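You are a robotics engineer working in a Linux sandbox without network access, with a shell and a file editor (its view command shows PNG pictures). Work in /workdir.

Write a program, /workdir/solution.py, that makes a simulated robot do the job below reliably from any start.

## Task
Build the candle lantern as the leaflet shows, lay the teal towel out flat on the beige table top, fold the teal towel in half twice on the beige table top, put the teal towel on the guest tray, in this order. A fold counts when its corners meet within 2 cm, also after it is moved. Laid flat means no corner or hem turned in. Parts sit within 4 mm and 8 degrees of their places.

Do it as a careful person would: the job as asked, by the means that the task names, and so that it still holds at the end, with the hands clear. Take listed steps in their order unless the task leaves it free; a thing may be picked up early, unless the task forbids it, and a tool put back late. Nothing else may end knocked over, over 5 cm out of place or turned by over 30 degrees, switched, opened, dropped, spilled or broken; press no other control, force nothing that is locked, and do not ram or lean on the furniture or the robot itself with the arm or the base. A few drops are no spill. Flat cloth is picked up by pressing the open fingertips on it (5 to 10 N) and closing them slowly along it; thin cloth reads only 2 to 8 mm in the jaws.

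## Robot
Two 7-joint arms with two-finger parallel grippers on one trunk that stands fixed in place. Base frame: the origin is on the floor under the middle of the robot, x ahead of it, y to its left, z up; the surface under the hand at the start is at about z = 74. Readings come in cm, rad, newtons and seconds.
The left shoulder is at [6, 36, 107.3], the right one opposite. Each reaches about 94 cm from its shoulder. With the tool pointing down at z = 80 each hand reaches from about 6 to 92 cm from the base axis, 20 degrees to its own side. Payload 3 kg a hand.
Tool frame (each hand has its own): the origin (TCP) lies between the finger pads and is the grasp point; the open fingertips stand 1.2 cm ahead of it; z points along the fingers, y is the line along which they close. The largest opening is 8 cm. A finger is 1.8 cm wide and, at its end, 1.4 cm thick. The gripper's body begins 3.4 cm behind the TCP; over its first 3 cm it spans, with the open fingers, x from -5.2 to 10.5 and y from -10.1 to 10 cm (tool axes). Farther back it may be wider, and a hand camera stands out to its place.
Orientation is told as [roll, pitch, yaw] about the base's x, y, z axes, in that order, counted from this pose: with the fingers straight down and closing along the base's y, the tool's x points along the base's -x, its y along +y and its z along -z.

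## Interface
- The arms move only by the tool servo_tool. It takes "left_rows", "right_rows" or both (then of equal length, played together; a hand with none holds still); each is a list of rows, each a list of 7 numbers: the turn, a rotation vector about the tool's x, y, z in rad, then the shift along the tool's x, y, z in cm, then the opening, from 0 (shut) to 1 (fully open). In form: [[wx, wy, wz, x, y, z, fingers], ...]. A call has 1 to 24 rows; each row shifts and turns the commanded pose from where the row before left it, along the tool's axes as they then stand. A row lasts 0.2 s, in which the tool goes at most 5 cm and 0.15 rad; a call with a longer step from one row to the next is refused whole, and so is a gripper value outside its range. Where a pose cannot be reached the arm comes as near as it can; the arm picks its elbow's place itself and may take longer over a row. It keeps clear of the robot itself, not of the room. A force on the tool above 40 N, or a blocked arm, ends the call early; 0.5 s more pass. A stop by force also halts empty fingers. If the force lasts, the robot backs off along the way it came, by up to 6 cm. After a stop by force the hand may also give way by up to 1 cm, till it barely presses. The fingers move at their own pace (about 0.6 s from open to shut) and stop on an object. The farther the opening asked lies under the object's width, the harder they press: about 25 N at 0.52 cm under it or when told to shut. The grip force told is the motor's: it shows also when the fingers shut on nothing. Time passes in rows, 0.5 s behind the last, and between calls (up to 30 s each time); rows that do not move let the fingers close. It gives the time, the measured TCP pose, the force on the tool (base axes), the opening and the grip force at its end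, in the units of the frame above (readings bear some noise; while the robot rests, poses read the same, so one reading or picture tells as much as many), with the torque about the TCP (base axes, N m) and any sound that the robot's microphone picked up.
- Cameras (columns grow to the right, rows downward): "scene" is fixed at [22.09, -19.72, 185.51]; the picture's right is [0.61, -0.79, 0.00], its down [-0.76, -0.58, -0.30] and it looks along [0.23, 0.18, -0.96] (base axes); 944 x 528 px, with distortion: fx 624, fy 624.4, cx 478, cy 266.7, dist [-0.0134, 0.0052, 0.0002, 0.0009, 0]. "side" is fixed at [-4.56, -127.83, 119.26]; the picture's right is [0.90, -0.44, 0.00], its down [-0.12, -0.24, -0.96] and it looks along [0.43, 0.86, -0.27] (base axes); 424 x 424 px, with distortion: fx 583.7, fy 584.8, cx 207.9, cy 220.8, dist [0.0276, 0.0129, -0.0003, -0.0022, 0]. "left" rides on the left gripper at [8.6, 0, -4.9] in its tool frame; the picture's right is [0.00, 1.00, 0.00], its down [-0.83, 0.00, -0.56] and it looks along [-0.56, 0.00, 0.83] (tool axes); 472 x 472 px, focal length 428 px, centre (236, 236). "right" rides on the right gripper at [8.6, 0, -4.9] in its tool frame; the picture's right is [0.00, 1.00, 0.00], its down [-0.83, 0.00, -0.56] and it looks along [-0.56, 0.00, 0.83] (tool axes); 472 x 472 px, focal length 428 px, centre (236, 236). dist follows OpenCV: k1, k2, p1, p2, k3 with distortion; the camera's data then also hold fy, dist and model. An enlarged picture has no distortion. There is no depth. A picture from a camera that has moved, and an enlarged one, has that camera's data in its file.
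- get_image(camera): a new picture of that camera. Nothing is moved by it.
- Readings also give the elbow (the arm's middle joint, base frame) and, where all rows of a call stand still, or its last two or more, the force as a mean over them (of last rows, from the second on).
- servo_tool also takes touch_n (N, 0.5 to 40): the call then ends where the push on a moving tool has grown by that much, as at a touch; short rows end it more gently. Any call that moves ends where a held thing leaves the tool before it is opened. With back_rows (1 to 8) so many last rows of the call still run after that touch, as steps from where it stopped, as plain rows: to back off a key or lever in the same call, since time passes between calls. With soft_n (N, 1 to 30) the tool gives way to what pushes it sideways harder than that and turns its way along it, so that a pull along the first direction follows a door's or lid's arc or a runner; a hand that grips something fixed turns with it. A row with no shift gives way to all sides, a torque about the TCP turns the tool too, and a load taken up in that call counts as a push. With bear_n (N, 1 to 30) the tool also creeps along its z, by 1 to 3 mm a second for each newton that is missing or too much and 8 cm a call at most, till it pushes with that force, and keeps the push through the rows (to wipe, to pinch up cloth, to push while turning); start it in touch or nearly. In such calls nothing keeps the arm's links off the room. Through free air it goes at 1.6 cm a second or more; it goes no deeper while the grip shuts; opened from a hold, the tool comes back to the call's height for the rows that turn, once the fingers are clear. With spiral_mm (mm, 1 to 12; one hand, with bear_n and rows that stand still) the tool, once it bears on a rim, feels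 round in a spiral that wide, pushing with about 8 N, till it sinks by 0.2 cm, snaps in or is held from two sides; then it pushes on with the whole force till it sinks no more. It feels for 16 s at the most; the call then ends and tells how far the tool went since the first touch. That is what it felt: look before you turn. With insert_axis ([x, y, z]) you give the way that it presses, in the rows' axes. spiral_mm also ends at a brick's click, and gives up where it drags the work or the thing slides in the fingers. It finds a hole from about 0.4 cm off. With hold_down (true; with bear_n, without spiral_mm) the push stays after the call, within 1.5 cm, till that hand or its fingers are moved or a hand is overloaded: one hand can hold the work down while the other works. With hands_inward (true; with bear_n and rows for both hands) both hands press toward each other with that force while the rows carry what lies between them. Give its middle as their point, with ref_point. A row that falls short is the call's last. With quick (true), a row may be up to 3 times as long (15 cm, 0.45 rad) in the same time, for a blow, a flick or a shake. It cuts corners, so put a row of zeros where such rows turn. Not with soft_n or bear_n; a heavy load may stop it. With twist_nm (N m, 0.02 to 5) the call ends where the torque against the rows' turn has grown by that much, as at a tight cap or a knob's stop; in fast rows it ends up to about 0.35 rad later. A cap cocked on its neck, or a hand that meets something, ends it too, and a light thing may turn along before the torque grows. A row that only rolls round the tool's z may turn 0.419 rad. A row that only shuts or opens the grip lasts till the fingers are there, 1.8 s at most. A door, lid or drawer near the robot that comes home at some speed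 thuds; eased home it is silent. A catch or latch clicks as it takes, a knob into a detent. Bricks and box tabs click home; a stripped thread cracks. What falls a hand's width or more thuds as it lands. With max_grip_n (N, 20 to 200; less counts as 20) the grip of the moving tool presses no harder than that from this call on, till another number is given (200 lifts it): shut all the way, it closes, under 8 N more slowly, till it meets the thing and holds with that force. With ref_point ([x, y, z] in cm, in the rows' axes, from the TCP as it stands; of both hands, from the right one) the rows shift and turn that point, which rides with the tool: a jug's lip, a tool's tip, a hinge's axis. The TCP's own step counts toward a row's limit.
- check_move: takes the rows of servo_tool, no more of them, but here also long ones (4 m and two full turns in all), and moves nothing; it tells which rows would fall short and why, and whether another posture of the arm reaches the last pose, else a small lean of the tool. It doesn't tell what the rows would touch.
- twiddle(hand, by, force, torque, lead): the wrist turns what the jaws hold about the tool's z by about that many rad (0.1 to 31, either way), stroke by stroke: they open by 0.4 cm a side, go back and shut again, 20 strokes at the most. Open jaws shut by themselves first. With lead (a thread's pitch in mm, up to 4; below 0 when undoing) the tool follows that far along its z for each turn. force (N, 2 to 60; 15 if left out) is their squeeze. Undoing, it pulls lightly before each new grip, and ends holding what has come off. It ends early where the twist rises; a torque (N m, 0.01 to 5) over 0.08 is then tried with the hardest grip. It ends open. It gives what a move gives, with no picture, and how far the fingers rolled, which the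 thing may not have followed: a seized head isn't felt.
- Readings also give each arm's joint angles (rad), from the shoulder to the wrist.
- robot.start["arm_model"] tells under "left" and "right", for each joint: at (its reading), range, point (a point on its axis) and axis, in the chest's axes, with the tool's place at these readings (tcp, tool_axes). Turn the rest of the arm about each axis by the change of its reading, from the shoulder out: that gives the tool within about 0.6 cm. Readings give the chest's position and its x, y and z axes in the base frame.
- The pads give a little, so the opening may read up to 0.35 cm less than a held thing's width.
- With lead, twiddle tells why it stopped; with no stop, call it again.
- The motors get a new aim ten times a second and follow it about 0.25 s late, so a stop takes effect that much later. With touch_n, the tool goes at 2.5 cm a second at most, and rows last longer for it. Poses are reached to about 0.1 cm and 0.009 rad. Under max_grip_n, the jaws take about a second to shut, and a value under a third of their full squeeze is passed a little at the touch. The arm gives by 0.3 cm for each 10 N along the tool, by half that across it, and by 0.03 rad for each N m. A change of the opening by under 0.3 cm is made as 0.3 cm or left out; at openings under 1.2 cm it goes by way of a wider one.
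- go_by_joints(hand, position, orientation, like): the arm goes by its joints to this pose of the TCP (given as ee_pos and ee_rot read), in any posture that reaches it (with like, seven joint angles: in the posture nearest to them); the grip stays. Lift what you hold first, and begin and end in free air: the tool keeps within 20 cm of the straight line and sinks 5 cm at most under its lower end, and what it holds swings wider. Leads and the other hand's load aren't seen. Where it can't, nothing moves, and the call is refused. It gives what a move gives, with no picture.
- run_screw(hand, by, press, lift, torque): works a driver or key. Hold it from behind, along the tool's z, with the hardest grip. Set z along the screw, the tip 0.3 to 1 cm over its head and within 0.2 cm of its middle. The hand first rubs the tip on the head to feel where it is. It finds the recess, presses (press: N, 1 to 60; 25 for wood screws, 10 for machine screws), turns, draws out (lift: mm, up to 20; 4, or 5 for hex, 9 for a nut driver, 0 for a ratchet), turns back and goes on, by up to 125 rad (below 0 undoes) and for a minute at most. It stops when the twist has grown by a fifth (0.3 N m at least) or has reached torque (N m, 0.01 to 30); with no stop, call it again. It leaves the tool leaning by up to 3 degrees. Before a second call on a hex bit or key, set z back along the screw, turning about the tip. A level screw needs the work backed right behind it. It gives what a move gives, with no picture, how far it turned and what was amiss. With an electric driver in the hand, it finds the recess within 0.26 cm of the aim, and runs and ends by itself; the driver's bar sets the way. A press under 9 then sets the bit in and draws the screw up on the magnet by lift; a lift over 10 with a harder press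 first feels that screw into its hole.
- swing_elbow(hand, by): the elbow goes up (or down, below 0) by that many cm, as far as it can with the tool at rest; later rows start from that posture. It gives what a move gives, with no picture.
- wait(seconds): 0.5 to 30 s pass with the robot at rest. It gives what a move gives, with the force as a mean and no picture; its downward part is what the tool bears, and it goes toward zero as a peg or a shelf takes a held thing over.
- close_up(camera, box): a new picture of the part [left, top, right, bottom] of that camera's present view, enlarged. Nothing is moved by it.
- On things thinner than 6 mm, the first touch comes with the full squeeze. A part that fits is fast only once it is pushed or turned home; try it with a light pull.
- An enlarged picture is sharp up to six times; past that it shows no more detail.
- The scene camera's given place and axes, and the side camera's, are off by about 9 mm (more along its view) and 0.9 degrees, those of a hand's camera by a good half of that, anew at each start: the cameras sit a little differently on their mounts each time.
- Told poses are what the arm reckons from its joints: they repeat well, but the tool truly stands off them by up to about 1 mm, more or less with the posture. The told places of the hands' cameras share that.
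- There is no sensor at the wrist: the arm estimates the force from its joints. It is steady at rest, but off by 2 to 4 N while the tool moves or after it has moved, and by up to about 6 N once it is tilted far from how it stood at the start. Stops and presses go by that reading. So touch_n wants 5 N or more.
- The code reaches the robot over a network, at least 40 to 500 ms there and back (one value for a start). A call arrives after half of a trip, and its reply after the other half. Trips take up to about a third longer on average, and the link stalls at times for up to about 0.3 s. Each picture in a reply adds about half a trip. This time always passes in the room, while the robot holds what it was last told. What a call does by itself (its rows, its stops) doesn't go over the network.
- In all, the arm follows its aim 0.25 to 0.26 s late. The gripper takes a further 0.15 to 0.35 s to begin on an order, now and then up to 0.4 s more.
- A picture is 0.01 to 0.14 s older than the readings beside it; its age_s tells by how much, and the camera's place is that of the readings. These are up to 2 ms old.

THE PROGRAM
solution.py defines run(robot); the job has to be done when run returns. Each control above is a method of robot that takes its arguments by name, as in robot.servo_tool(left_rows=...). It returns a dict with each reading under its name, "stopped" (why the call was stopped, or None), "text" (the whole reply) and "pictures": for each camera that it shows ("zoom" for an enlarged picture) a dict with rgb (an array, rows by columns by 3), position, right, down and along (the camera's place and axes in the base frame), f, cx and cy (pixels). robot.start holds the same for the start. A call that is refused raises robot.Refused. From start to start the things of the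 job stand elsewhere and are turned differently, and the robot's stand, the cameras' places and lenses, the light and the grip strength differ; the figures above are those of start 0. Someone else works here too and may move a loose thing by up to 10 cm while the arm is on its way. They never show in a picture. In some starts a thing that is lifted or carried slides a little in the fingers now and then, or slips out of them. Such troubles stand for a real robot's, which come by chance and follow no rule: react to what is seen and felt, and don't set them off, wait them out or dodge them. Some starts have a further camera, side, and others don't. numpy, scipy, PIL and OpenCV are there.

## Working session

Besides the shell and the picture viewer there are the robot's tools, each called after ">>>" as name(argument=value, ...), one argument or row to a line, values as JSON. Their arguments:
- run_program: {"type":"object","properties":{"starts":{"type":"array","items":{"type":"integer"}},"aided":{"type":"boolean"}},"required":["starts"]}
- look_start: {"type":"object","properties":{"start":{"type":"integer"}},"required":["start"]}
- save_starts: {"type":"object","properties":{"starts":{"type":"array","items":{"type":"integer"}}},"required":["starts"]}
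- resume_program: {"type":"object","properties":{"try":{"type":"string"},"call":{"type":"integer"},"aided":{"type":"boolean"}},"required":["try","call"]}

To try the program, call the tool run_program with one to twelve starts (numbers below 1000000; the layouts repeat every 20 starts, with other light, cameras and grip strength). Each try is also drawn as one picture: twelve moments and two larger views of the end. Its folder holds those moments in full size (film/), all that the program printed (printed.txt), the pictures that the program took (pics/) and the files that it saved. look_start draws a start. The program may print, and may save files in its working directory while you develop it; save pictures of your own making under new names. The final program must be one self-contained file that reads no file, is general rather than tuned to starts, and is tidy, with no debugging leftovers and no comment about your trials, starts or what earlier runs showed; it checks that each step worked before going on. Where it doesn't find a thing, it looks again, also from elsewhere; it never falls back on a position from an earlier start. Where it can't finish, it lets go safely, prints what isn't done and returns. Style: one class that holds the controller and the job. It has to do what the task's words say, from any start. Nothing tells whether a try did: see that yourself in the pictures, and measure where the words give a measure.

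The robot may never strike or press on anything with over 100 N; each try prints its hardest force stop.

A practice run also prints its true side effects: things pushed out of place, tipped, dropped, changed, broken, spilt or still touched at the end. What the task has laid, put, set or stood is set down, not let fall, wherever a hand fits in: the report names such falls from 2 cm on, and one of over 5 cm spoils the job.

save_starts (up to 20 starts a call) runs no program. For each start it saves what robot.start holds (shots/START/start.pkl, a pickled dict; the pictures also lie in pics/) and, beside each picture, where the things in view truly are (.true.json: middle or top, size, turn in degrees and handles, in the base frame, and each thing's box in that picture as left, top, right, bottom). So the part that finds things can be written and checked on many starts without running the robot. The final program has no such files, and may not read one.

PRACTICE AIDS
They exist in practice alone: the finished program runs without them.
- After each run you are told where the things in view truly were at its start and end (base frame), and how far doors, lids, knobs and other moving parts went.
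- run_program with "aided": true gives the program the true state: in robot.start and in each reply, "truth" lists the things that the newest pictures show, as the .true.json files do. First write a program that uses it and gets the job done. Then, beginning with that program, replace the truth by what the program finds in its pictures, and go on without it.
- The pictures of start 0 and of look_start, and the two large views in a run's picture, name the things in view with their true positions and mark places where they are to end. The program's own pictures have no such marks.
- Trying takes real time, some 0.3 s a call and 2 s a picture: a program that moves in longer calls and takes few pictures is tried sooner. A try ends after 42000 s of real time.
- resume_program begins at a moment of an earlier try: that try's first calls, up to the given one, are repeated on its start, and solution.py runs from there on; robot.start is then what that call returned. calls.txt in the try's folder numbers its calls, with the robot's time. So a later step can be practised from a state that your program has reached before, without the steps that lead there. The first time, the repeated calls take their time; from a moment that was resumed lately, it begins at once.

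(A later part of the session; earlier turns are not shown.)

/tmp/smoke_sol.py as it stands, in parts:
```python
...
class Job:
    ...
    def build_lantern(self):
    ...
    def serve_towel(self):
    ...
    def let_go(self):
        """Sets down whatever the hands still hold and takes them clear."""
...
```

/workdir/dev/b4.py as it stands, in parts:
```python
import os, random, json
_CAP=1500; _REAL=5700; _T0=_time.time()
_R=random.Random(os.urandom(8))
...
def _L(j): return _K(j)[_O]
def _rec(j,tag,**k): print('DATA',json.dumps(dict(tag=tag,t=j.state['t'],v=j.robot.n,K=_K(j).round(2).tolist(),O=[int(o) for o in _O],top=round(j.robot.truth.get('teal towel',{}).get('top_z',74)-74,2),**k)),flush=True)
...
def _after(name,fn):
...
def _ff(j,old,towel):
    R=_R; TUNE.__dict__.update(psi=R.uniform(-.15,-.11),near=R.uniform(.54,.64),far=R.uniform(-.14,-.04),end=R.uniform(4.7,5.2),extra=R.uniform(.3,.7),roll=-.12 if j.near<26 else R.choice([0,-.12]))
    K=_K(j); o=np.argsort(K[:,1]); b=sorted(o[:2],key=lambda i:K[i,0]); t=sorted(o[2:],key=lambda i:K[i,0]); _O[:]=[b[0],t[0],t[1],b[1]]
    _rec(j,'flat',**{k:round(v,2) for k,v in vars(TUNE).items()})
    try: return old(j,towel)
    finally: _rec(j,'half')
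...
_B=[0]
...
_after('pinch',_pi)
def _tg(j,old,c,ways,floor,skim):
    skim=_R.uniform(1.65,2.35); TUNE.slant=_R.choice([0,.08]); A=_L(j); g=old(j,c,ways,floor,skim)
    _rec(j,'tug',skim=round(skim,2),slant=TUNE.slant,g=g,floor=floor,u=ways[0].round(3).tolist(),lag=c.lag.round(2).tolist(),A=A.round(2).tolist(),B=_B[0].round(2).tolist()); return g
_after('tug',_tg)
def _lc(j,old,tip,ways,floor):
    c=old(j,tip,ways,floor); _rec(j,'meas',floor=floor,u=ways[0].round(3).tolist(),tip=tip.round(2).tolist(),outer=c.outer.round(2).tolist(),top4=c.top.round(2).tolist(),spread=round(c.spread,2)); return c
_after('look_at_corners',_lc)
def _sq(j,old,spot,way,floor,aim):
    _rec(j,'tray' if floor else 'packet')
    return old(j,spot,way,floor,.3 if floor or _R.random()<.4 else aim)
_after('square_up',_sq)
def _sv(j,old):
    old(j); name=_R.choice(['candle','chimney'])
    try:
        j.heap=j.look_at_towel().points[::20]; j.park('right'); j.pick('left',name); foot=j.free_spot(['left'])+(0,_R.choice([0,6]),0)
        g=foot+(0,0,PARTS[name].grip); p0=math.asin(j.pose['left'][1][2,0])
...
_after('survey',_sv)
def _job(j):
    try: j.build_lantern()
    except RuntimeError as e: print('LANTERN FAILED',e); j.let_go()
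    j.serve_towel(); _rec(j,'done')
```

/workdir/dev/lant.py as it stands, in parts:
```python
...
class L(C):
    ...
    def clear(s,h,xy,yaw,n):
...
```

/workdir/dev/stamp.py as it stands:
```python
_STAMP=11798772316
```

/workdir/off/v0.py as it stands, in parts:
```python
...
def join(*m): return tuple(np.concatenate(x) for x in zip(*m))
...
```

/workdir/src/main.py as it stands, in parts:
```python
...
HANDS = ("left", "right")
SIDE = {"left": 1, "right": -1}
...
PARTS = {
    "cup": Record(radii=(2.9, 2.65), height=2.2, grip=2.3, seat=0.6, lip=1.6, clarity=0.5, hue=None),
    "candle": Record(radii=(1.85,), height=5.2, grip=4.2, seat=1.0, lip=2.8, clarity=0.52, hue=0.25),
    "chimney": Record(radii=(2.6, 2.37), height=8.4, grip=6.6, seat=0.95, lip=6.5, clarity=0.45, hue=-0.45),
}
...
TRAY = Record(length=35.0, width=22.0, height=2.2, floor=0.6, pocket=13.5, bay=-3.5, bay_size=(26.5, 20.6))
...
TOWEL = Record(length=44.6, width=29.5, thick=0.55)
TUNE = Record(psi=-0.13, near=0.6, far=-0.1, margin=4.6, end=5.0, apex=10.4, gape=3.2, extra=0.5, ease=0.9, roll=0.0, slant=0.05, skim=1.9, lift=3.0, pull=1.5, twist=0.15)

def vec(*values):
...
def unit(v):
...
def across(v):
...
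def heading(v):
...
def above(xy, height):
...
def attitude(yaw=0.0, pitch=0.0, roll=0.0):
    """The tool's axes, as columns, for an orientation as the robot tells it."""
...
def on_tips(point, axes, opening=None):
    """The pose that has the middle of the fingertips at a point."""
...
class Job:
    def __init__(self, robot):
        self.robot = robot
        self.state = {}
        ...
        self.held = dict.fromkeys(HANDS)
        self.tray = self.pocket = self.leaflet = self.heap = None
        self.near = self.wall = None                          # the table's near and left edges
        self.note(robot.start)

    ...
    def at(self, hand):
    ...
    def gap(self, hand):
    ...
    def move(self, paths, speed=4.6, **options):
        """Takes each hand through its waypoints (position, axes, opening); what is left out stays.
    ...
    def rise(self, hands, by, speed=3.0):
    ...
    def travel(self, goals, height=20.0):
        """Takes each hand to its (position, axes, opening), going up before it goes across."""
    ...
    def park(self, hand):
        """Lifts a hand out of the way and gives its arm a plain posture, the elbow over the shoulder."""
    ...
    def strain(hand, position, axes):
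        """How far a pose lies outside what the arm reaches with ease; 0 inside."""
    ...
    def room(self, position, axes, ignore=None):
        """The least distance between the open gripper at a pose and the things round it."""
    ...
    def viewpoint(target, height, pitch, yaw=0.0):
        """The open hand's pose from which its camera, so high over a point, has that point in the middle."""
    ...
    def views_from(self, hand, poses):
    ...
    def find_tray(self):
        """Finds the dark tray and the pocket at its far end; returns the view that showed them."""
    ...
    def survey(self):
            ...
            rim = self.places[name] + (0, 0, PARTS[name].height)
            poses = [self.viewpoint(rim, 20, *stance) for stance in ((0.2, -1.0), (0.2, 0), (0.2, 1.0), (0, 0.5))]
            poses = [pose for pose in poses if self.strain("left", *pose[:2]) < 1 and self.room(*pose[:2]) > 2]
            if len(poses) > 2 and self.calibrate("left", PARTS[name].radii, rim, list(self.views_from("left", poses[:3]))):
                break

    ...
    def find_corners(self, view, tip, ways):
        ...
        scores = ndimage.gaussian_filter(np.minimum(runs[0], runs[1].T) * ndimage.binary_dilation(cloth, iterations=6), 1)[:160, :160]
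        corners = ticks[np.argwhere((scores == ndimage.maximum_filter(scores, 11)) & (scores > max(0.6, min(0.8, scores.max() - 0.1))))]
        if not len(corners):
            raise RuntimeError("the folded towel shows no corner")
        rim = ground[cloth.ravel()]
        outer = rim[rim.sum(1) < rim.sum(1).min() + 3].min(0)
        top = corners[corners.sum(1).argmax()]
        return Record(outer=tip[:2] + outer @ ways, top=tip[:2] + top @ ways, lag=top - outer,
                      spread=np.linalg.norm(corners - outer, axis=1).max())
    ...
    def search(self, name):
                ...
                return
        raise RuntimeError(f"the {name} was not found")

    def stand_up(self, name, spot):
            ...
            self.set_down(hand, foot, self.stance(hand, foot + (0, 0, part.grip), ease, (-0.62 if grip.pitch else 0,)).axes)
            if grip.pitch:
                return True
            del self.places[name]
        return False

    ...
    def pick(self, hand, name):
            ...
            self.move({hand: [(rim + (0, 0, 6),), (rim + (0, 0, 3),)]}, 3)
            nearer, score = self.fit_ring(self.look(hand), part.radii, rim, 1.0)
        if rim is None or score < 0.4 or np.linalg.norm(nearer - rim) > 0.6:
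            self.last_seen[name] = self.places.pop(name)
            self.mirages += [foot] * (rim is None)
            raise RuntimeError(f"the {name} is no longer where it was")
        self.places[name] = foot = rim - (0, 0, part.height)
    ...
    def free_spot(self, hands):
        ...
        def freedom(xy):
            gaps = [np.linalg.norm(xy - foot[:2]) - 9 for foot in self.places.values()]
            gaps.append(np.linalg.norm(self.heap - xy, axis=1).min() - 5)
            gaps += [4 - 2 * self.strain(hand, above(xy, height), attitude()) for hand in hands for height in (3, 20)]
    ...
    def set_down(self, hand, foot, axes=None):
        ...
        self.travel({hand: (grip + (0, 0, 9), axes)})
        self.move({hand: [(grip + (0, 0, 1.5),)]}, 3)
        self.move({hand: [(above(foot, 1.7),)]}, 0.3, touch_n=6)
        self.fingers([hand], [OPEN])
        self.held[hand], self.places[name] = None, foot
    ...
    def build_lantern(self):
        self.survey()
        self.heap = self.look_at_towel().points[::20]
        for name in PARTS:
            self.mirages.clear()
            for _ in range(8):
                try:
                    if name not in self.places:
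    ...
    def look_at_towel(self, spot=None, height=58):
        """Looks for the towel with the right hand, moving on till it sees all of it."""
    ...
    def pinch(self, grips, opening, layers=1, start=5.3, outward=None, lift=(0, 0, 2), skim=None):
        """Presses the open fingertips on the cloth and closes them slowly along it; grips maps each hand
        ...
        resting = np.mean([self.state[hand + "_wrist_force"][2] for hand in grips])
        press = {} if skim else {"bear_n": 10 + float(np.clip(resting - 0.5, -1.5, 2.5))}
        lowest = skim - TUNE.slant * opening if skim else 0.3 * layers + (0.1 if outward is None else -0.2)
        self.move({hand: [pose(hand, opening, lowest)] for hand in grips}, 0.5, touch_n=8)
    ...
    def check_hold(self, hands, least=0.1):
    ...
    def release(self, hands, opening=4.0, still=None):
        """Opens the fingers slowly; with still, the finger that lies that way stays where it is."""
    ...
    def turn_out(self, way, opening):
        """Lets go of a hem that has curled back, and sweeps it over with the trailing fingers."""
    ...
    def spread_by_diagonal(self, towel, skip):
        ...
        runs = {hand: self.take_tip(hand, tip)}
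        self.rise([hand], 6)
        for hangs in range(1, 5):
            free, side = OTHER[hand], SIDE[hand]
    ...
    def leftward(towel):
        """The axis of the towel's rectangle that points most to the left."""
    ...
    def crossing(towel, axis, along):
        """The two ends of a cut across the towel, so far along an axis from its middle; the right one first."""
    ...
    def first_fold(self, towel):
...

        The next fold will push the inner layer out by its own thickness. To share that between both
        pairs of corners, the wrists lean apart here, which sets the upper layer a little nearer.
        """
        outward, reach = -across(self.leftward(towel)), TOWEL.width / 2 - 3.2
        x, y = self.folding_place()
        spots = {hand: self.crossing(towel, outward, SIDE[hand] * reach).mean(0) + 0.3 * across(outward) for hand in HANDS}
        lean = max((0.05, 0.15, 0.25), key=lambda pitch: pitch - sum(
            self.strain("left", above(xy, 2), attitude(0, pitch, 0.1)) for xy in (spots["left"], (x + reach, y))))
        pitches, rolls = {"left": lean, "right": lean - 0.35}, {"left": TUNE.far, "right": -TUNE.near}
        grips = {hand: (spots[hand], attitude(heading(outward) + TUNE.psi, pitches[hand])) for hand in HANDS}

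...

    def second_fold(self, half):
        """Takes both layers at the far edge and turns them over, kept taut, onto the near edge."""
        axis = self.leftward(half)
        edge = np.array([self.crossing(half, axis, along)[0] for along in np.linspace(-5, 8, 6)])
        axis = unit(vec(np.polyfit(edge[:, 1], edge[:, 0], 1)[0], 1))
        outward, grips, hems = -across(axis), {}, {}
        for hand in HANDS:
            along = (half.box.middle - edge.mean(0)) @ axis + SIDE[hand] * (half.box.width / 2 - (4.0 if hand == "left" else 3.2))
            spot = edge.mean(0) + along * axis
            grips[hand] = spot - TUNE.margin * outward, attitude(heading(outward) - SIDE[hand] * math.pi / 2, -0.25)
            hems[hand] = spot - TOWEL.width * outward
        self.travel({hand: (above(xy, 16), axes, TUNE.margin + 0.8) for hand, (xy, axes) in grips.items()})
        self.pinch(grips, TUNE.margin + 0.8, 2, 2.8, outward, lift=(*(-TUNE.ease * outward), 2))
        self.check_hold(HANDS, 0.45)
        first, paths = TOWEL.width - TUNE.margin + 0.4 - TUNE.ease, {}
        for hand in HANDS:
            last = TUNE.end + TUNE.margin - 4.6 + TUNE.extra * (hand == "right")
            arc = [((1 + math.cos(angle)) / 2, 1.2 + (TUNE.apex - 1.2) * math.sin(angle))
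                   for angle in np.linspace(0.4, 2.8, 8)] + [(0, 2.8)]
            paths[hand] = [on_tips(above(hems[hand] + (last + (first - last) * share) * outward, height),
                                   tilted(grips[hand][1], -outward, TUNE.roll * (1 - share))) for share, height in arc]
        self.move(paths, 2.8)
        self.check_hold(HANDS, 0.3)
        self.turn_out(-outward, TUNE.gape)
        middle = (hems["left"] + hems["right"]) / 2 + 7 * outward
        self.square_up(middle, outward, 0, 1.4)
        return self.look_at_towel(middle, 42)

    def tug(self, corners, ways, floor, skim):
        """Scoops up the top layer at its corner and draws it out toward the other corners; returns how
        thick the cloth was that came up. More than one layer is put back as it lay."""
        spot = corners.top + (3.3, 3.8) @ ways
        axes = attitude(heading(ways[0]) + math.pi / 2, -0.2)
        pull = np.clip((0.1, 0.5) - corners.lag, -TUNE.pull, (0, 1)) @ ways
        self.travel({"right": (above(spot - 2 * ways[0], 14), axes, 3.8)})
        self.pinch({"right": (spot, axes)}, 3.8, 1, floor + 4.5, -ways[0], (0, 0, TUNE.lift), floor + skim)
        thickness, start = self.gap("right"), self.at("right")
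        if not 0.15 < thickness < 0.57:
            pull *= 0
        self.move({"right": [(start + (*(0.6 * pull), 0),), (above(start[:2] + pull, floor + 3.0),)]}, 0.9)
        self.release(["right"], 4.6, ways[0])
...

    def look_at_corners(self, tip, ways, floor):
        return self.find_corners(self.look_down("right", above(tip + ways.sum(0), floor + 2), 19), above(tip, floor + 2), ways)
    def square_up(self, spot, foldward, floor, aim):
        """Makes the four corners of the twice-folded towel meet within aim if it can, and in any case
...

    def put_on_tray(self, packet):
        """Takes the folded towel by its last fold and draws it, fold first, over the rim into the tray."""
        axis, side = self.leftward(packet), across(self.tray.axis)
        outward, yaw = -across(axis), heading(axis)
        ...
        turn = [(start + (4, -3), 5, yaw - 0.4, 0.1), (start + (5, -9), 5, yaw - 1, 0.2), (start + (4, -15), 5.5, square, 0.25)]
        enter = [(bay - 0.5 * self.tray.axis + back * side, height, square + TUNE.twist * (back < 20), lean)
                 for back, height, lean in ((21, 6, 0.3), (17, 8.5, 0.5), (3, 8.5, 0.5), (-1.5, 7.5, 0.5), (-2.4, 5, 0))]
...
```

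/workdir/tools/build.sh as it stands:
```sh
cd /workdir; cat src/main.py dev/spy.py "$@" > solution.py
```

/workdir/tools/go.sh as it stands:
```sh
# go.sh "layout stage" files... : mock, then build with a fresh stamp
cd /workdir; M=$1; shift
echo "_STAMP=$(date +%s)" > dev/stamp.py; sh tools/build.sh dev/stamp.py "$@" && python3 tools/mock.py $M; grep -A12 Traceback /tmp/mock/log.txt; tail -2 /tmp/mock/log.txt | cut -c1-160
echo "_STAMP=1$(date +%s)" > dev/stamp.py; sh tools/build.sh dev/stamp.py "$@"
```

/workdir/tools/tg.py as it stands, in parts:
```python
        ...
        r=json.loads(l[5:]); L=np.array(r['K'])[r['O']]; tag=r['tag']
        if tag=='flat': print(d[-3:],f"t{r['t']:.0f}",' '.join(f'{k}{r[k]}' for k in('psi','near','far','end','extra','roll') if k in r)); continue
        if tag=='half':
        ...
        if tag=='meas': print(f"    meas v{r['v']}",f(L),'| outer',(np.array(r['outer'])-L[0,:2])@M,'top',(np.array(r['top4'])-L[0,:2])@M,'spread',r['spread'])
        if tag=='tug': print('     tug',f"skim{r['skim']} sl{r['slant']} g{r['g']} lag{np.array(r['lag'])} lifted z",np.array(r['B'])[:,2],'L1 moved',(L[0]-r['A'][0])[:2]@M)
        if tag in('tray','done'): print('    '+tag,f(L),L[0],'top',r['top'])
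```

```bash
cd /workdir && cp src/main.py src/main_v6.py && python3 - <<'E'
s=open('src/main.py').read()
def rep(a,b,n=1):
    global s
    assert s.count(a)==n,(s.count(a),a)
    s=s.replace(a,b)
rep('TUNE = Record(psi=-0.13, near=0.6, far=-0.1, margin=4.6, end=5.0, apex=10.4, gape=3.2, extra=0.5, ease=0.9, roll=0.0, slant=0.05, skim=1.9, lift=3.0, pull=1.5, twist=0.15)',
    'TUNE = Record(psi=-0.03, near=0.4, far=0.3, end=5.1, extra=0.2, drift=0.4, slant=0.0, skim=2.05, lift=3.0, pull=1.5, m=3.3, inset=2.6, drop=3.9, press=0)')
# lantern
rep('''        self.move({hand: [(grip + (0, 0, 1.5),)]}, 3)
        self.move({hand: [(above(foot, 1.7),)]}, 0.3, touch_n=6)
''','''        if self.move({hand: [(grip + (0, 0, 2),)]}, 0.5, touch_n=9):
            self.clutter = np.vstack([self.clutter, foot[:2]])
            self.rise([hand], 6)
            raise RuntimeError(f"something lies where the {name} was to stand")
        self.move({hand: [(above(foot, 1.7),)]}, 0.3, touch_n=6)
''')
rep('''        self.tray = self.pocket = self.leaflet = self.heap = None
''','''        self.clutter = None                                   # points of the table that are taken otherwise
        self.tray = self.pocket = self.leaflet = None
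''')
rep('self.heap - xy','self.clutter - xy'); rep('self.heap = self.look','self.clutter = self.look')
rep('''part.radii, rim, 1.0)
        if rim is None or score < 0.4 or np.linalg.norm(nearer - rim) > 0.6:
            self.last_seen[name] = self.places.pop(name)
            self.mirages += [foot] * (rim is None)
''','''part.radii, rim, 1.0, 1.2)
        if rim is None or score < 0.45 or math.dist(nearer[:2], rim[:2]) > 0.8:
            self.last_seen[name] = self.places.pop(name)
            self.mirages.append(foot)
''')
rep('''                return
        raise RuntimeError(f"the {name} was not found")''','''                return
        self.mirages.clear()
        raise RuntimeError(f"the {name} was not found")''')
rep('''            if grip.pitch:
                return True
''','''            if grip.pitch:
                self.park(hand)
                return True
''')
rep('''            poses = [self.viewpoint(rim, 20, *stance) for stance in ((0.2, -1.0), (0.2, 0), (0.2, 1.0), (0, 0.5))]
''','''            close = max(11, 17 - PARTS[name].height)
            poses = [self.viewpoint(rim, *stance) for stance in ((21, 0.2, -1), (21, 0.2, 0), (close, 0, 0.3), (20, 0.2, 1))]
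''')
rep('list(self.views_from("left", poses[:3]))','list(self.views_from("left", poses))')
# corners
rep('''        corners = ticks[np.argwhere((scores == ndimage.maximum_filter(scores, 11)) & (scores > max(0.6, min(0.8, scores.max() - 0.1))))]
        if not len(corners):
            raise RuntimeError("the folded towel shows no corner")
        rim = ground[cloth.ravel()]
        outer = rim[rim.sum(1) < rim.sum(1).min() + 3].min(0)
        top = corners[corners.sum(1).argmax()]
''','''        if scores.max() < 0.65 or not cloth.any():
            raise RuntimeError("the folded towel shows no corner")
        rim = ground[cloth.ravel()]
        outer = rim[rim.sum(1) < rim.sum(1).min() + 3].min(0)
        peaks = scores == ndimage.maximum_filter(scores, 11)
        corners, scores = ticks[np.argwhere(peaks)], scores[peaks]
        clearest = scores[np.linalg.norm(corners - outer, axis=1) > 0.7].max()
        corners = corners[scores >= np.clip(clearest - 0.05, 0.65, 0.8)]
        top = corners[corners.sum(1).argmax()]
''')
# reset from the tray
rep('''        self.rise([hand], 6)
        for hangs in range(1, 5):''','''        self.rise([hand], 30 if math.dist(tip.point, self.tray.middle) < TRAY.length / 2 else 6)
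        for hangs in range(1, 5):''')
# first fold
rep('''        The next fold will push the inner layer out by its own thickness. To share that between both
        pairs of corners, the wrists lean apart here, which sets the upper layer a little nearer.
''','''        The upper layer gains on the lower one as both bend onto the table; the wrists lean along the
        way to keep that bend small.
''')
rep('.mean(0) + 0.3 * across(outward) for hand','.mean(0) for hand')
rep('''        pitches, rolls = {"left": lean, "right": lean - 0.35}, {"left": TUNE.far, "right": -TUNE.near}
''','''        roll = max((0.1, 0.2, TUNE.far), key=lambda roll: roll - self.strain("left", above((x + reach, y + 2), 4.6), attitude(0, lean, roll)))
        pitches, rolls = {"left": lean, "right": lean - 0.35}, {"left": -roll, "right": -TUNE.near}
''')
rep('''        lean = max((0.05, 0.15, 0.25), key=lambda pitch: pitch - sum(
            self.strain("left", above(xy, 2), attitude(0, pitch, 0.1)) for xy in (spots["left"], (x + reach, y))))
''','''        lean = max((0.05, 0.15, 0.25), key=lambda pitch: pitch - sum(
            self.strain("left", above(xy, 2), attitude(0, pitch, 0.2)) for xy in (spots["left"], (x + reach, y))))
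''')
# second fold
a=s.index('    def second_fold('); b=s.index('    def look_at_corners(')
s=s[:a]+'''    def second_fold(self, half):
        """Takes both layers at the far edge and turns them over, kept taut, onto the near edge; returns
        where the folded towel lies."""
        axis, margin = self.leftward(half), 4.6
        edge = np.array([self.crossing(half, axis, along)[0] for along in np.linspace(-5, 8, 6)])
        axis = unit(vec(np.polyfit(edge[:, 1], edge[:, 0], 1)[0], 1))
        outward, grips, paths = -across(axis), {}, {}
        arc = [((1 + math.cos(angle)) / 2, 1.2 + 9.2 * math.sin(angle)) for angle in np.linspace(0.4, 2.8, 8)] + [(0, 2.8)]
        for hand in HANDS:
            along = (half.box.middle - edge.mean(0)) @ axis + SIDE[hand] * (half.box.width / 2 - (4.0 if hand == "left" else 3.2))
            spot = edge.mean(0) + along * axis
            axes = attitude(heading(outward) - SIDE[hand] * math.pi / 2, -0.25)
            grips[hand] = spot - margin * outward, axes
            first = spot - (margin + 0.5) * outward
            last = spot - (TOWEL.width - TUNE.end - TUNE.extra * (hand == "right")) * outward + TUNE.drift * axis
            paths[hand] = [on_tips(above(last + (first - last) * share, height), axes) for share, height in arc]
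        self.travel({hand: (above(xy, 16), axes, margin + 0.8) for hand, (xy, axes) in grips.items()})
        self.pinch(grips, margin + 0.8, 2, 2.8, outward, lift=(*(-0.9 * outward), 2))
        self.check_hold(HANDS, 0.45)
        self.move(paths, 2.8)
        self.check_hold(HANDS, 0.3)
        self.turn_out(-outward, 3.2)
        middle = half.box.middle - TOWEL.width / 4 * outward
        self.square_up(middle, outward, 0, 1.75)
        return middle

    def tug(self, corners, ways, floor, skim):
        """Scoops up the top layer at its corner and draws it out toward the other corners; returns how
        thick the cloth was that came up. More than one layer is put back as it lay."""
        axes = attitude(heading(ways[0]) + math.pi / 2, -0.2)
        pull = np.clip((0.1, 0.5) - corners.lag, -TUNE.pull, (0, 1)) @ ways
        spots = [corners.top + (TUNE.m, TUNE.inset + more) @ ways for more in (0, 0.6, 1.2, 1.8)]
        spot = next((spot for spot in spots if self.room(above(spot + pull, floor + 3.4), axes) > 0), spots[-1])
        self.travel({"right": (above(spot - 2 * ways[0], 14), axes, TUNE.m + 0.5)})
        self.pinch({"right": (spot, axes)}, TUNE.m + 0.5, 1, floor + 4.5, -ways[0], (0, 0, TUNE.lift), floor + skim)
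        thickness, start = self.gap("right"), self.at("right")
        if not 0.15 < thickness < 0.57:
            pull *= 0
        self.move({"right": [(start + (*(0.6 * pull), 0),), (above(start[:2] + pull, floor + TUNE.drop),)]}, 0.9)
        self.release(["right"], TUNE.m + 1.3, ways[0])
        self.rise(["right"], 6, 2)
        return thickness

'''+s[b:]
rep('''        press = {} if skim else {''','''        press = {} if skim and not TUNE.press else {''')
rep('''lowest = skim - TUNE.slant * opening if skim''','''lowest = skim - TUNE.slant * opening - TUNE.press if skim''')
rep('''    def put_on_tray(self, packet):
        """Takes the folded towel by its last fold and draws it, fold first, over the rim into the tray."""
''','''    def put_on_tray(self, place):
        """Takes the folded towel by its last fold and draws it, fold first, over the rim into the tray."""
        self.find_tray()
        packet = self.look_at_towel(place, 42)
''')
rep('square + TUNE.twist * (back < 20)','square + 0.15 * (back < 20)')
open('src/main.py','w').write(s)
E
grep -n "TUNE" src/main.py | cut -c1-170; cat tools/mock.py | head -80
```

```text
36:TUNE = Record(psi=-0.03, near=0.4, far=0.3, end=5.1, extra=0.2, drift=0.4, slant=0.0, skim=2.05, lift=3.0, pull=1.5, m=3.3, inset=2.6, drop=3.9, press=0)
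873:                axes = tilted(axes, sign * axes[:2, 1], -TUNE.slant if skim else slant)
881:        press = {} if skim and not TUNE.press else {"bear_n": 10 + float(np.clip(resting - 0.5, -1.5, 2.5))}
882:        lowest = skim - TUNE.slant * opening - TUNE.press if skim else 0.3 * layers + (0.1 if outward is None else -0.2)
1188:        roll = max((0.1, 0.2, TUNE.far), key=lambda roll: roll - self.strain("left", above((x + reach, y + 2), 4.6), attitude(0, lean, roll)))
1189:        pitches, rolls = {"left": lean, "right": lean - 0.35}, {"left": -roll, "right": -TUNE.near}
1190:        grips = {hand: (spots[hand], attitude(heading(outward) + TUNE.psi, pitches[hand])) for hand in HANDS}
1194:                            tilted(attitude(TUNE.psi, pitches[hand]), vec(0, 1), np.clip(rolls[hand], -most, most)))
1226:            last = spot - (TOWEL.width - TUNE.end - TUNE.extra * (hand == "right")) * outward + TUNE.drift * axis
1242:        pull = np.clip((0.1, 0.5) - corners.lag, -TUNE.pull, (0, 1)) @ ways
1243:        spots = [corners.top + (TUNE.m, TUNE.inset + more) @ ways for more in (0, 0.6, 1.2, 1.8)]
1245:        self.travel({"right": (above(spot - 2 * ways[0], 14), axes, TUNE.m + 0.5)})
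1246:        self.pinch({"right": (spot, axes)}, TUNE.m + 0.5, 1, floor + 4.5, -ways[0], (0, 0, TUNE.lift), floor + skim)
1250:        self.move({"right": [(start + (*(0.6 * pull), 0),), (above(start[:2] + pull, floor + TUNE.drop),)]}, 0.9)
1251:        self.release(["right"], TUNE.m + 1.3, ways[0])
1269:        skim, tugs = TUNE.skim, 0
# crude kinematic stand-in with a painter's renderer, to catch crashes before a real run
import pickle,json,glob,sys,runpy,os,numpy as np,cv2,math
from scipy.spatial.transform import Rotation as Rot
R0=np.diag([-1.,1.,-1.]); A=lambda *a:np.array(a,float)
class Refused(Exception): pass
PP={'brass candle cup':(2.9,2.2,(150,100,20)),'votive candle':(1.85,5.2,(215,205,180)),'amber glass chimney':(2.6,8.4,(170,90,30))}
class M:
    Refused=Refused
    def __init__(s,i):
        s.start=pickle.load(open(f'/workdir/shots/{i}/start.pkl','rb')); s.r={k:v for k,v in s.start.items() if k!='pictures'}
        T={t['name']+('_top' if 'top' in t else ''):t for f in glob.glob(f'/workdir/shots/{i}/pics/*.true.json') for t in json.load(open(f))['things']}
        s.cx,s.cy=T['beige table top_top']['top'][:2]; s.leaf=T['leaflet']; s.p={n:A(*T[n]['centre'][:2],74) for n in PP}; s.h={}; s.cloth=set()
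        c=A(*T['teal towel']['centre'][:2]); s.tw=c+A((-9,-9),(-3,0),(-11,10),(0,6),(9,10),(8,-10)); s.stage=int(sys.argv[2]) if len(sys.argv)>2 else 0
        s.fail=set(map(int,sys.argv[3:])); s.ng=0
    def pose(s,h): return np.array(s.r[h+'_ee_pos']),Rot.from_euler('xyz',s.r[h+'_ee_rot']).as_matrix()@R0
    def servo_tool(s,**k):
        rel=None; s.r['stopped']=None
        for h in('left','right'):
            p,R=s.pose(h); rows=k.get(h+'_rows') or []; assert len(rows)<=24; json.dumps(k)
            for w in rows:
                q=3 if k.get("quick") else 1; assert np.linalg.norm(w[:3])<=0.15*q and np.linalg.norm(w[3:6])<=5*q and 0<=w[6]<=1,w
                p=p+R@w[3:6]; R=R@Rot.from_rotvec(w[:3]).as_matrix(); g=w[6]*8
                if h in s.h:
                    n,o=s.h[h]; fl=74+(0 if p[1]>s.cy-22 else {2.9:.6,1.85:1,2.6:.95}[PP[n][0]]); p[2]=max(p[2],fl-o[2]); s.p[n]=p+o
                    if g>2*PP[n][0]: del s.h[h]
                    else: g=2*PP[n][0]
                elif h in s.cloth:
                    if g>2: s.cloth.discard(h); rel=p
                    else: g=1.6
                elif g==0 and s.r[h+'_finger_gap']>0:
                    s.ng+=1; n=min(PP,key=lambda n:np.linalg.norm(s.p[n][:2]-p[:2]))
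                    if s.ng in s.fail: pass
                    elif np.linalg.norm(s.p[n][:2]-p[:2])<1 and 'bear_n' not in k: s.h[h]=(n,s.p[n]-p); g=2*PP[n][0]
                    elif p[2]<79: s.cloth.add(h); g=1.6
                s.r[h+'_finger_gap']=round(g,2)
            s.r[h+'_ee_pos']=[round(float(x),2) for x in p]; s.r[h+'_ee_rot']=list(Rot.from_matrix(R@R0).as_euler('xyz'))
        if rel is not None and not s.cloth:
            s.stage+=1; x=rel[0]; y=(s.r['left_ee_pos'][1]+s.r['right_ee_pos'][1])/2; B=lambda x,y,a,b:A((x,y),(x+a,y),(x+a,y+b),(x,y+b))
            s.tw=[0,A((x,y-26.7),(x+24.6,y-10.4),(x+17.7,y),(x+24.6,y+10.4),(x,y+26.7)),B(x-4,y-22.3,29.5,44.6),B(x-3.2,y,29.5,22.5),B(x-4,y-11.2,15.5,22.5),B(x-11,rel[1]-5,22.5,15)][min(s.stage,5)]
        s.r['t']+=0.5+0.2*len(k.get('left_rows') or k.get('right_rows')); return dict(s.r)
    def swing_elbow(s,**k): return dict(s.r)
    def wait(s,seconds): return dict(s.r)
    def go_by_joints(s,hand,position,orientation,like=None):
        s.r[hand+"_ee_pos"]=list(position); s.r[hand+"_ee_rot"]=list(orientation); return dict(s.r)
    def get_image(s,camera):
        c=dict(s.start['pictures'][camera])
        if camera not in('left','right'): return {'pictures':{camera:c}}
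        p,R=s.pose(camera); c.update(position=p+R@[8.6,0,-4.9],right=R@[0,1,0],down=R@[-.828,0,-.561],along=R@[-.561,0,.828]); im=np.full((472,472,3),(110,100,85),np.uint8)
        def poly(P,col):
            d=(np.array(P,float)-c['position'])@np.array([c['right'],c['down'],c['along']]).T; o=[]
            for a,b in zip(d,np.roll(d,-1,0)):
                if a[2]>1: o.append(a)
                if (a[2]>1)!=(b[2]>1): o.append(a+(b-a)*(1-a[2])/(b[2]-a[2]))
            if len(o)>2: o=np.array(o); cv2.fillPoly(im,[np.int32(16*(236+427.6*o[:,:2]/o[:,2:]))],col,cv2.LINE_AA,4)
        box=lambda x,y,a,b,z:[(x-a,y-b,z),(x+a,y-b,z),(x+a,y+b,z),(x-a,y+b,z)]; an=np.linspace(0,6.283,48); disc=lambda q,r:q+np.c_[r*np.cos(an),r*np.sin(an),0*an]
        poly(box(s.cx,s.cy,35,65,74),(195,160,112)); a=math.radians(s.leaf['yaw']+90); n=A(math.cos(a),math.sin(a),0); t=A(-n[1],n[0],0); F=A(*s.leaf['centre'][:2],74)-9.65*n; U=14*n+A(0,0,26.5)
        poly([F-21*t,F+21*t,F+21*t+U,F-21*t+U],(200,195,180)); poly(box(s.cx-13,s.cy-34.5,17.5,11,76.2),(95,64,47)); poly(disc(A(s.cx+.5,s.cy-34.5,75.55),2.975),(60,40,30))
        poly(np.c_[s.tw,np.full(len(s.tw),74.4)],(100,130,115))
        if s.stage==1: poly(np.c_[[s.tw[0],s.tw[0]+(.3,0),s.tw[3]+(-.3,-1),s.tw[3]+(-.6,-1)],np.full(4,74.8)],(70,95,85))
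        for n,(r,H,col) in PP.items():
            for z in np.linspace(0,H,25): poly(disc(s.p[n]+[0,0,z],r),tuple(int(v*.7) for v in col))
            poly(disc(s.p[n]+[0,0,H],r),col)
            if r>2: poly(disc(s.p[n]+[0,0,H],r-.24),tuple(int(v*.6) for v in col))
        c['rgb']=im; return {**({'truth':[{'name':'teal towel','own_corners':[[67.6,22.5,74.3],[38.3,22.3,74.3],[38.6,-22.3,74.3],[68.1,-22,74.3]]}]} if os.environ.get('TRUTH') else {}),'pictures':{camera:c},'stopped':None,'text':''}
os.makedirs('/tmp/mock',exist_ok=True); os.chdir('/tmp/mock'); os.system('rm -f p*.pkl')
runpy.run_path(os.environ.get('SOL','/workdir/solution.py'))['run'](M(int(sys.argv[1])))
```

```bash
cd /workdir && python3 - <<'E'
s=open('dev/b4.py').read()
s=s.replace('_REAL=5700','_REAL=6500').replace('_CAP=1500','_CAP=2500')
a=s.index('    R=_R; TUNE.__dict__.update('); b=s.index('\n',a)
s=s[:a]+'    R=_R; TUNE.__dict__.update(psi=R.uniform(-.07,.01),near=R.uniform(.28,.5),far=R.uniform(.22,.4),end=R.uniform(5.0,5.25),extra=R.uniform(0,.45),drift=R.uniform(0,.7))'+s[b:]
a=s.index('def _tg('); b=s.index("_after('tug'")
s=s[:a]+'''def _tg(j,old,c,ways,floor,skim):
    R=_R; skim=R.uniform(1.85,2.2); P=dict(slant=R.choice([0,.06]),m=R.choice([2.6,3.3]),drop=R.choice([3.7,4.4]),pull=R.choice([1.5,2.1]),press=int(R.random()<.2),lift=R.choice([2.2,3.0])); TUNE.__dict__.update(P); A=_L(j)
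    try: g=old(j,c,ways,floor,skim)
    finally: TUNE.press=0
    _rec(j,'tug',skim=round(skim,2),**P,g=g,floor=floor,u=ways[0].round(3).tolist(),lag=c.lag.round(2).tolist(),A=A.round(2).tolist(),B=_B[0].round(2).tolist()); return g
'''+s[b:]
s=s.replace("return old(j,spot,way,floor,.3 if floor or _R.random()<.4 else aim)","return old(j,spot,way,floor,1.1 if floor or _R.random()<.6 else aim)")
a=s.index('def _sv('); 
s=s[:a]+'''def _job(j):
    try: j.build_lantern()
    except RuntimeError as e: print('LANTERN FAILED',e); j.let_go()
    for _ in range(2):
        j.serve_towel(); _rec(j,'done')
        if _time.time()-_T0>_REAL-1100: break
'''
open('dev/b5.py','w').write(s)
t=open('tools/tg.py').read()
t=t.replace("('psi','near','far','end','extra','roll')","('psi','near','far','end','extra','roll','drift')").replace("""f"skim{r['skim']} sl{r['slant']} g""","""f"skim{r['skim']} "+' '.join(f'{k}{r[k]}' for k in('slant','m','drop','pull','press','lift') if k in r)+f" g""")
open('tools/tg.py','w').write(t)
E
TRUTH=1 sh tools/go.sh "2" dev/b5.py; grep -v '^DATA' /tmp/mock/log.txt | cut -c1-150 | sed -n '1,200p' | grep -E 'calibrate|insert|Setback|fold|square|tray|LANTERN' | head -40
```

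```text
Traceback (most recent call last):
  File "/workdir/solution.py", line 1453, in run
    try: _job(j)
         ~~~~^^^
  File "/workdir/solution.py", line 1507, in _job
    j.serve_towel(); _rec(j,'done')
    ~~~~~~~~~~~~~^^
  File "/workdir/solution.py", line 1305, in serve_towel
    towel = self.flatten()
  File "/workdir/solution.py", line 1139, in flatten
    raise RuntimeError("the towel could not be laid flat")
RuntimeError: the towel could not be laid flat
END 1875.400000000001 real 17
RuntimeError: the towel could not be laid flat
END 1875.400000000001 real 17
4s #3  find_tray  -> v1 (middle=[45.40 -38.50] length=35.00 width=22.00 axis=[1.00 -0.00])
24s #24  calibrate right -> True [-0.006 -0.006 0.092 0.000 -0.000 0.000]
27s #26  find_tray  -> v13 (middle=[45.40 -38.50] length=35.00 width=22.00 axis=[1.00 -0.00])
37s #35  calibrate left -> True [-0.008 0.006 0.104 0.000 -0.000 0.000]
88s #70 insert cup 0.0 -> None  | R[61.4 -38.5 89.8] g8.0 f[0 0 0]
136s #101 insert candle 0.1 -> None  | R[61.4 -38.5 93.2] g8.0 f[0 0 0]
186s #132 insert chimney 0.0 -> None  | R[61.4 -38.5 96.3] g8.0 f[0 0 0]
306s #191 first_fold  -> towel(area 669 29.6x22.6 at [41.5 12.2] ax [-1.00 0.00] tips [27 1]108 [27 23]108 [56 1]108 [56 23]108) 
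334s #205  square_up 1.8 -> None 
334s #205 second_fold  -> [34.13 12.20] 
338s #207  find_tray  -> v49 (middle=[45.40 -38.50] length=35.00 width=22.00 axis=[1.00 -0.00])
371s #223  square_up 0.6 1.1 -> None 
374s #225 put_on_tray  -> None 
Setback: the towel's hanging end was not found
Setback: the towel's hanging end was not found
Setback: the towel's hanging end was not found
Setback: the towel's hanging end was not found
Setback: the towel's hanging end was not found
```

```bash
cd /workdir && cat > /tmp/t.py <<'E'
_lc0=Job.look_at_corners
def _lc2(j,*a):
    c=_lc0(j,*a); c.spread=1.7; c.lag=vec(1.6,.8); return c
Job.look_at_corners=_lc2
_REAL=1100
E
echo "_STAMP=1" > dev/stamp.py; sh tools/build.sh dev/stamp.py dev/b5.py /tmp/t.py && TRUTH=1 python3 tools/mock.py 2; grep -E '"tug"|Trace|Error|END' /tmp/mock/log.txt | cut -c1-330
echo "_STAMP=1$(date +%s)" > dev/stamp.py; sh tools/build.sh dev/stamp.py dev/b5.py
```

```text
DATA {"tag": "tug", "t": 385.90000000000003, "v": 52, "K": [[67.6, 22.5, 0.3], [38.3, 22.3, 0.3], [38.6, -22.3, 0.3], [68.1, -22.0, 0.3]], "O": [2, 1, 0, 3], "top": 0, "skim": 2.11, "slant": 0.06, "m": 3.3, "drop": 3.7, "pull": 2.1, "press": 0, "lift": 3.0, "g": 1.6, "floor": 0.6, "u": [-0.0, -1.0], "lag": [1.6, 0.8], "A": [[38.
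Traceback (most recent call last):
RuntimeError: the towel could not be laid flat
END 1893.500000000001 real 17
```

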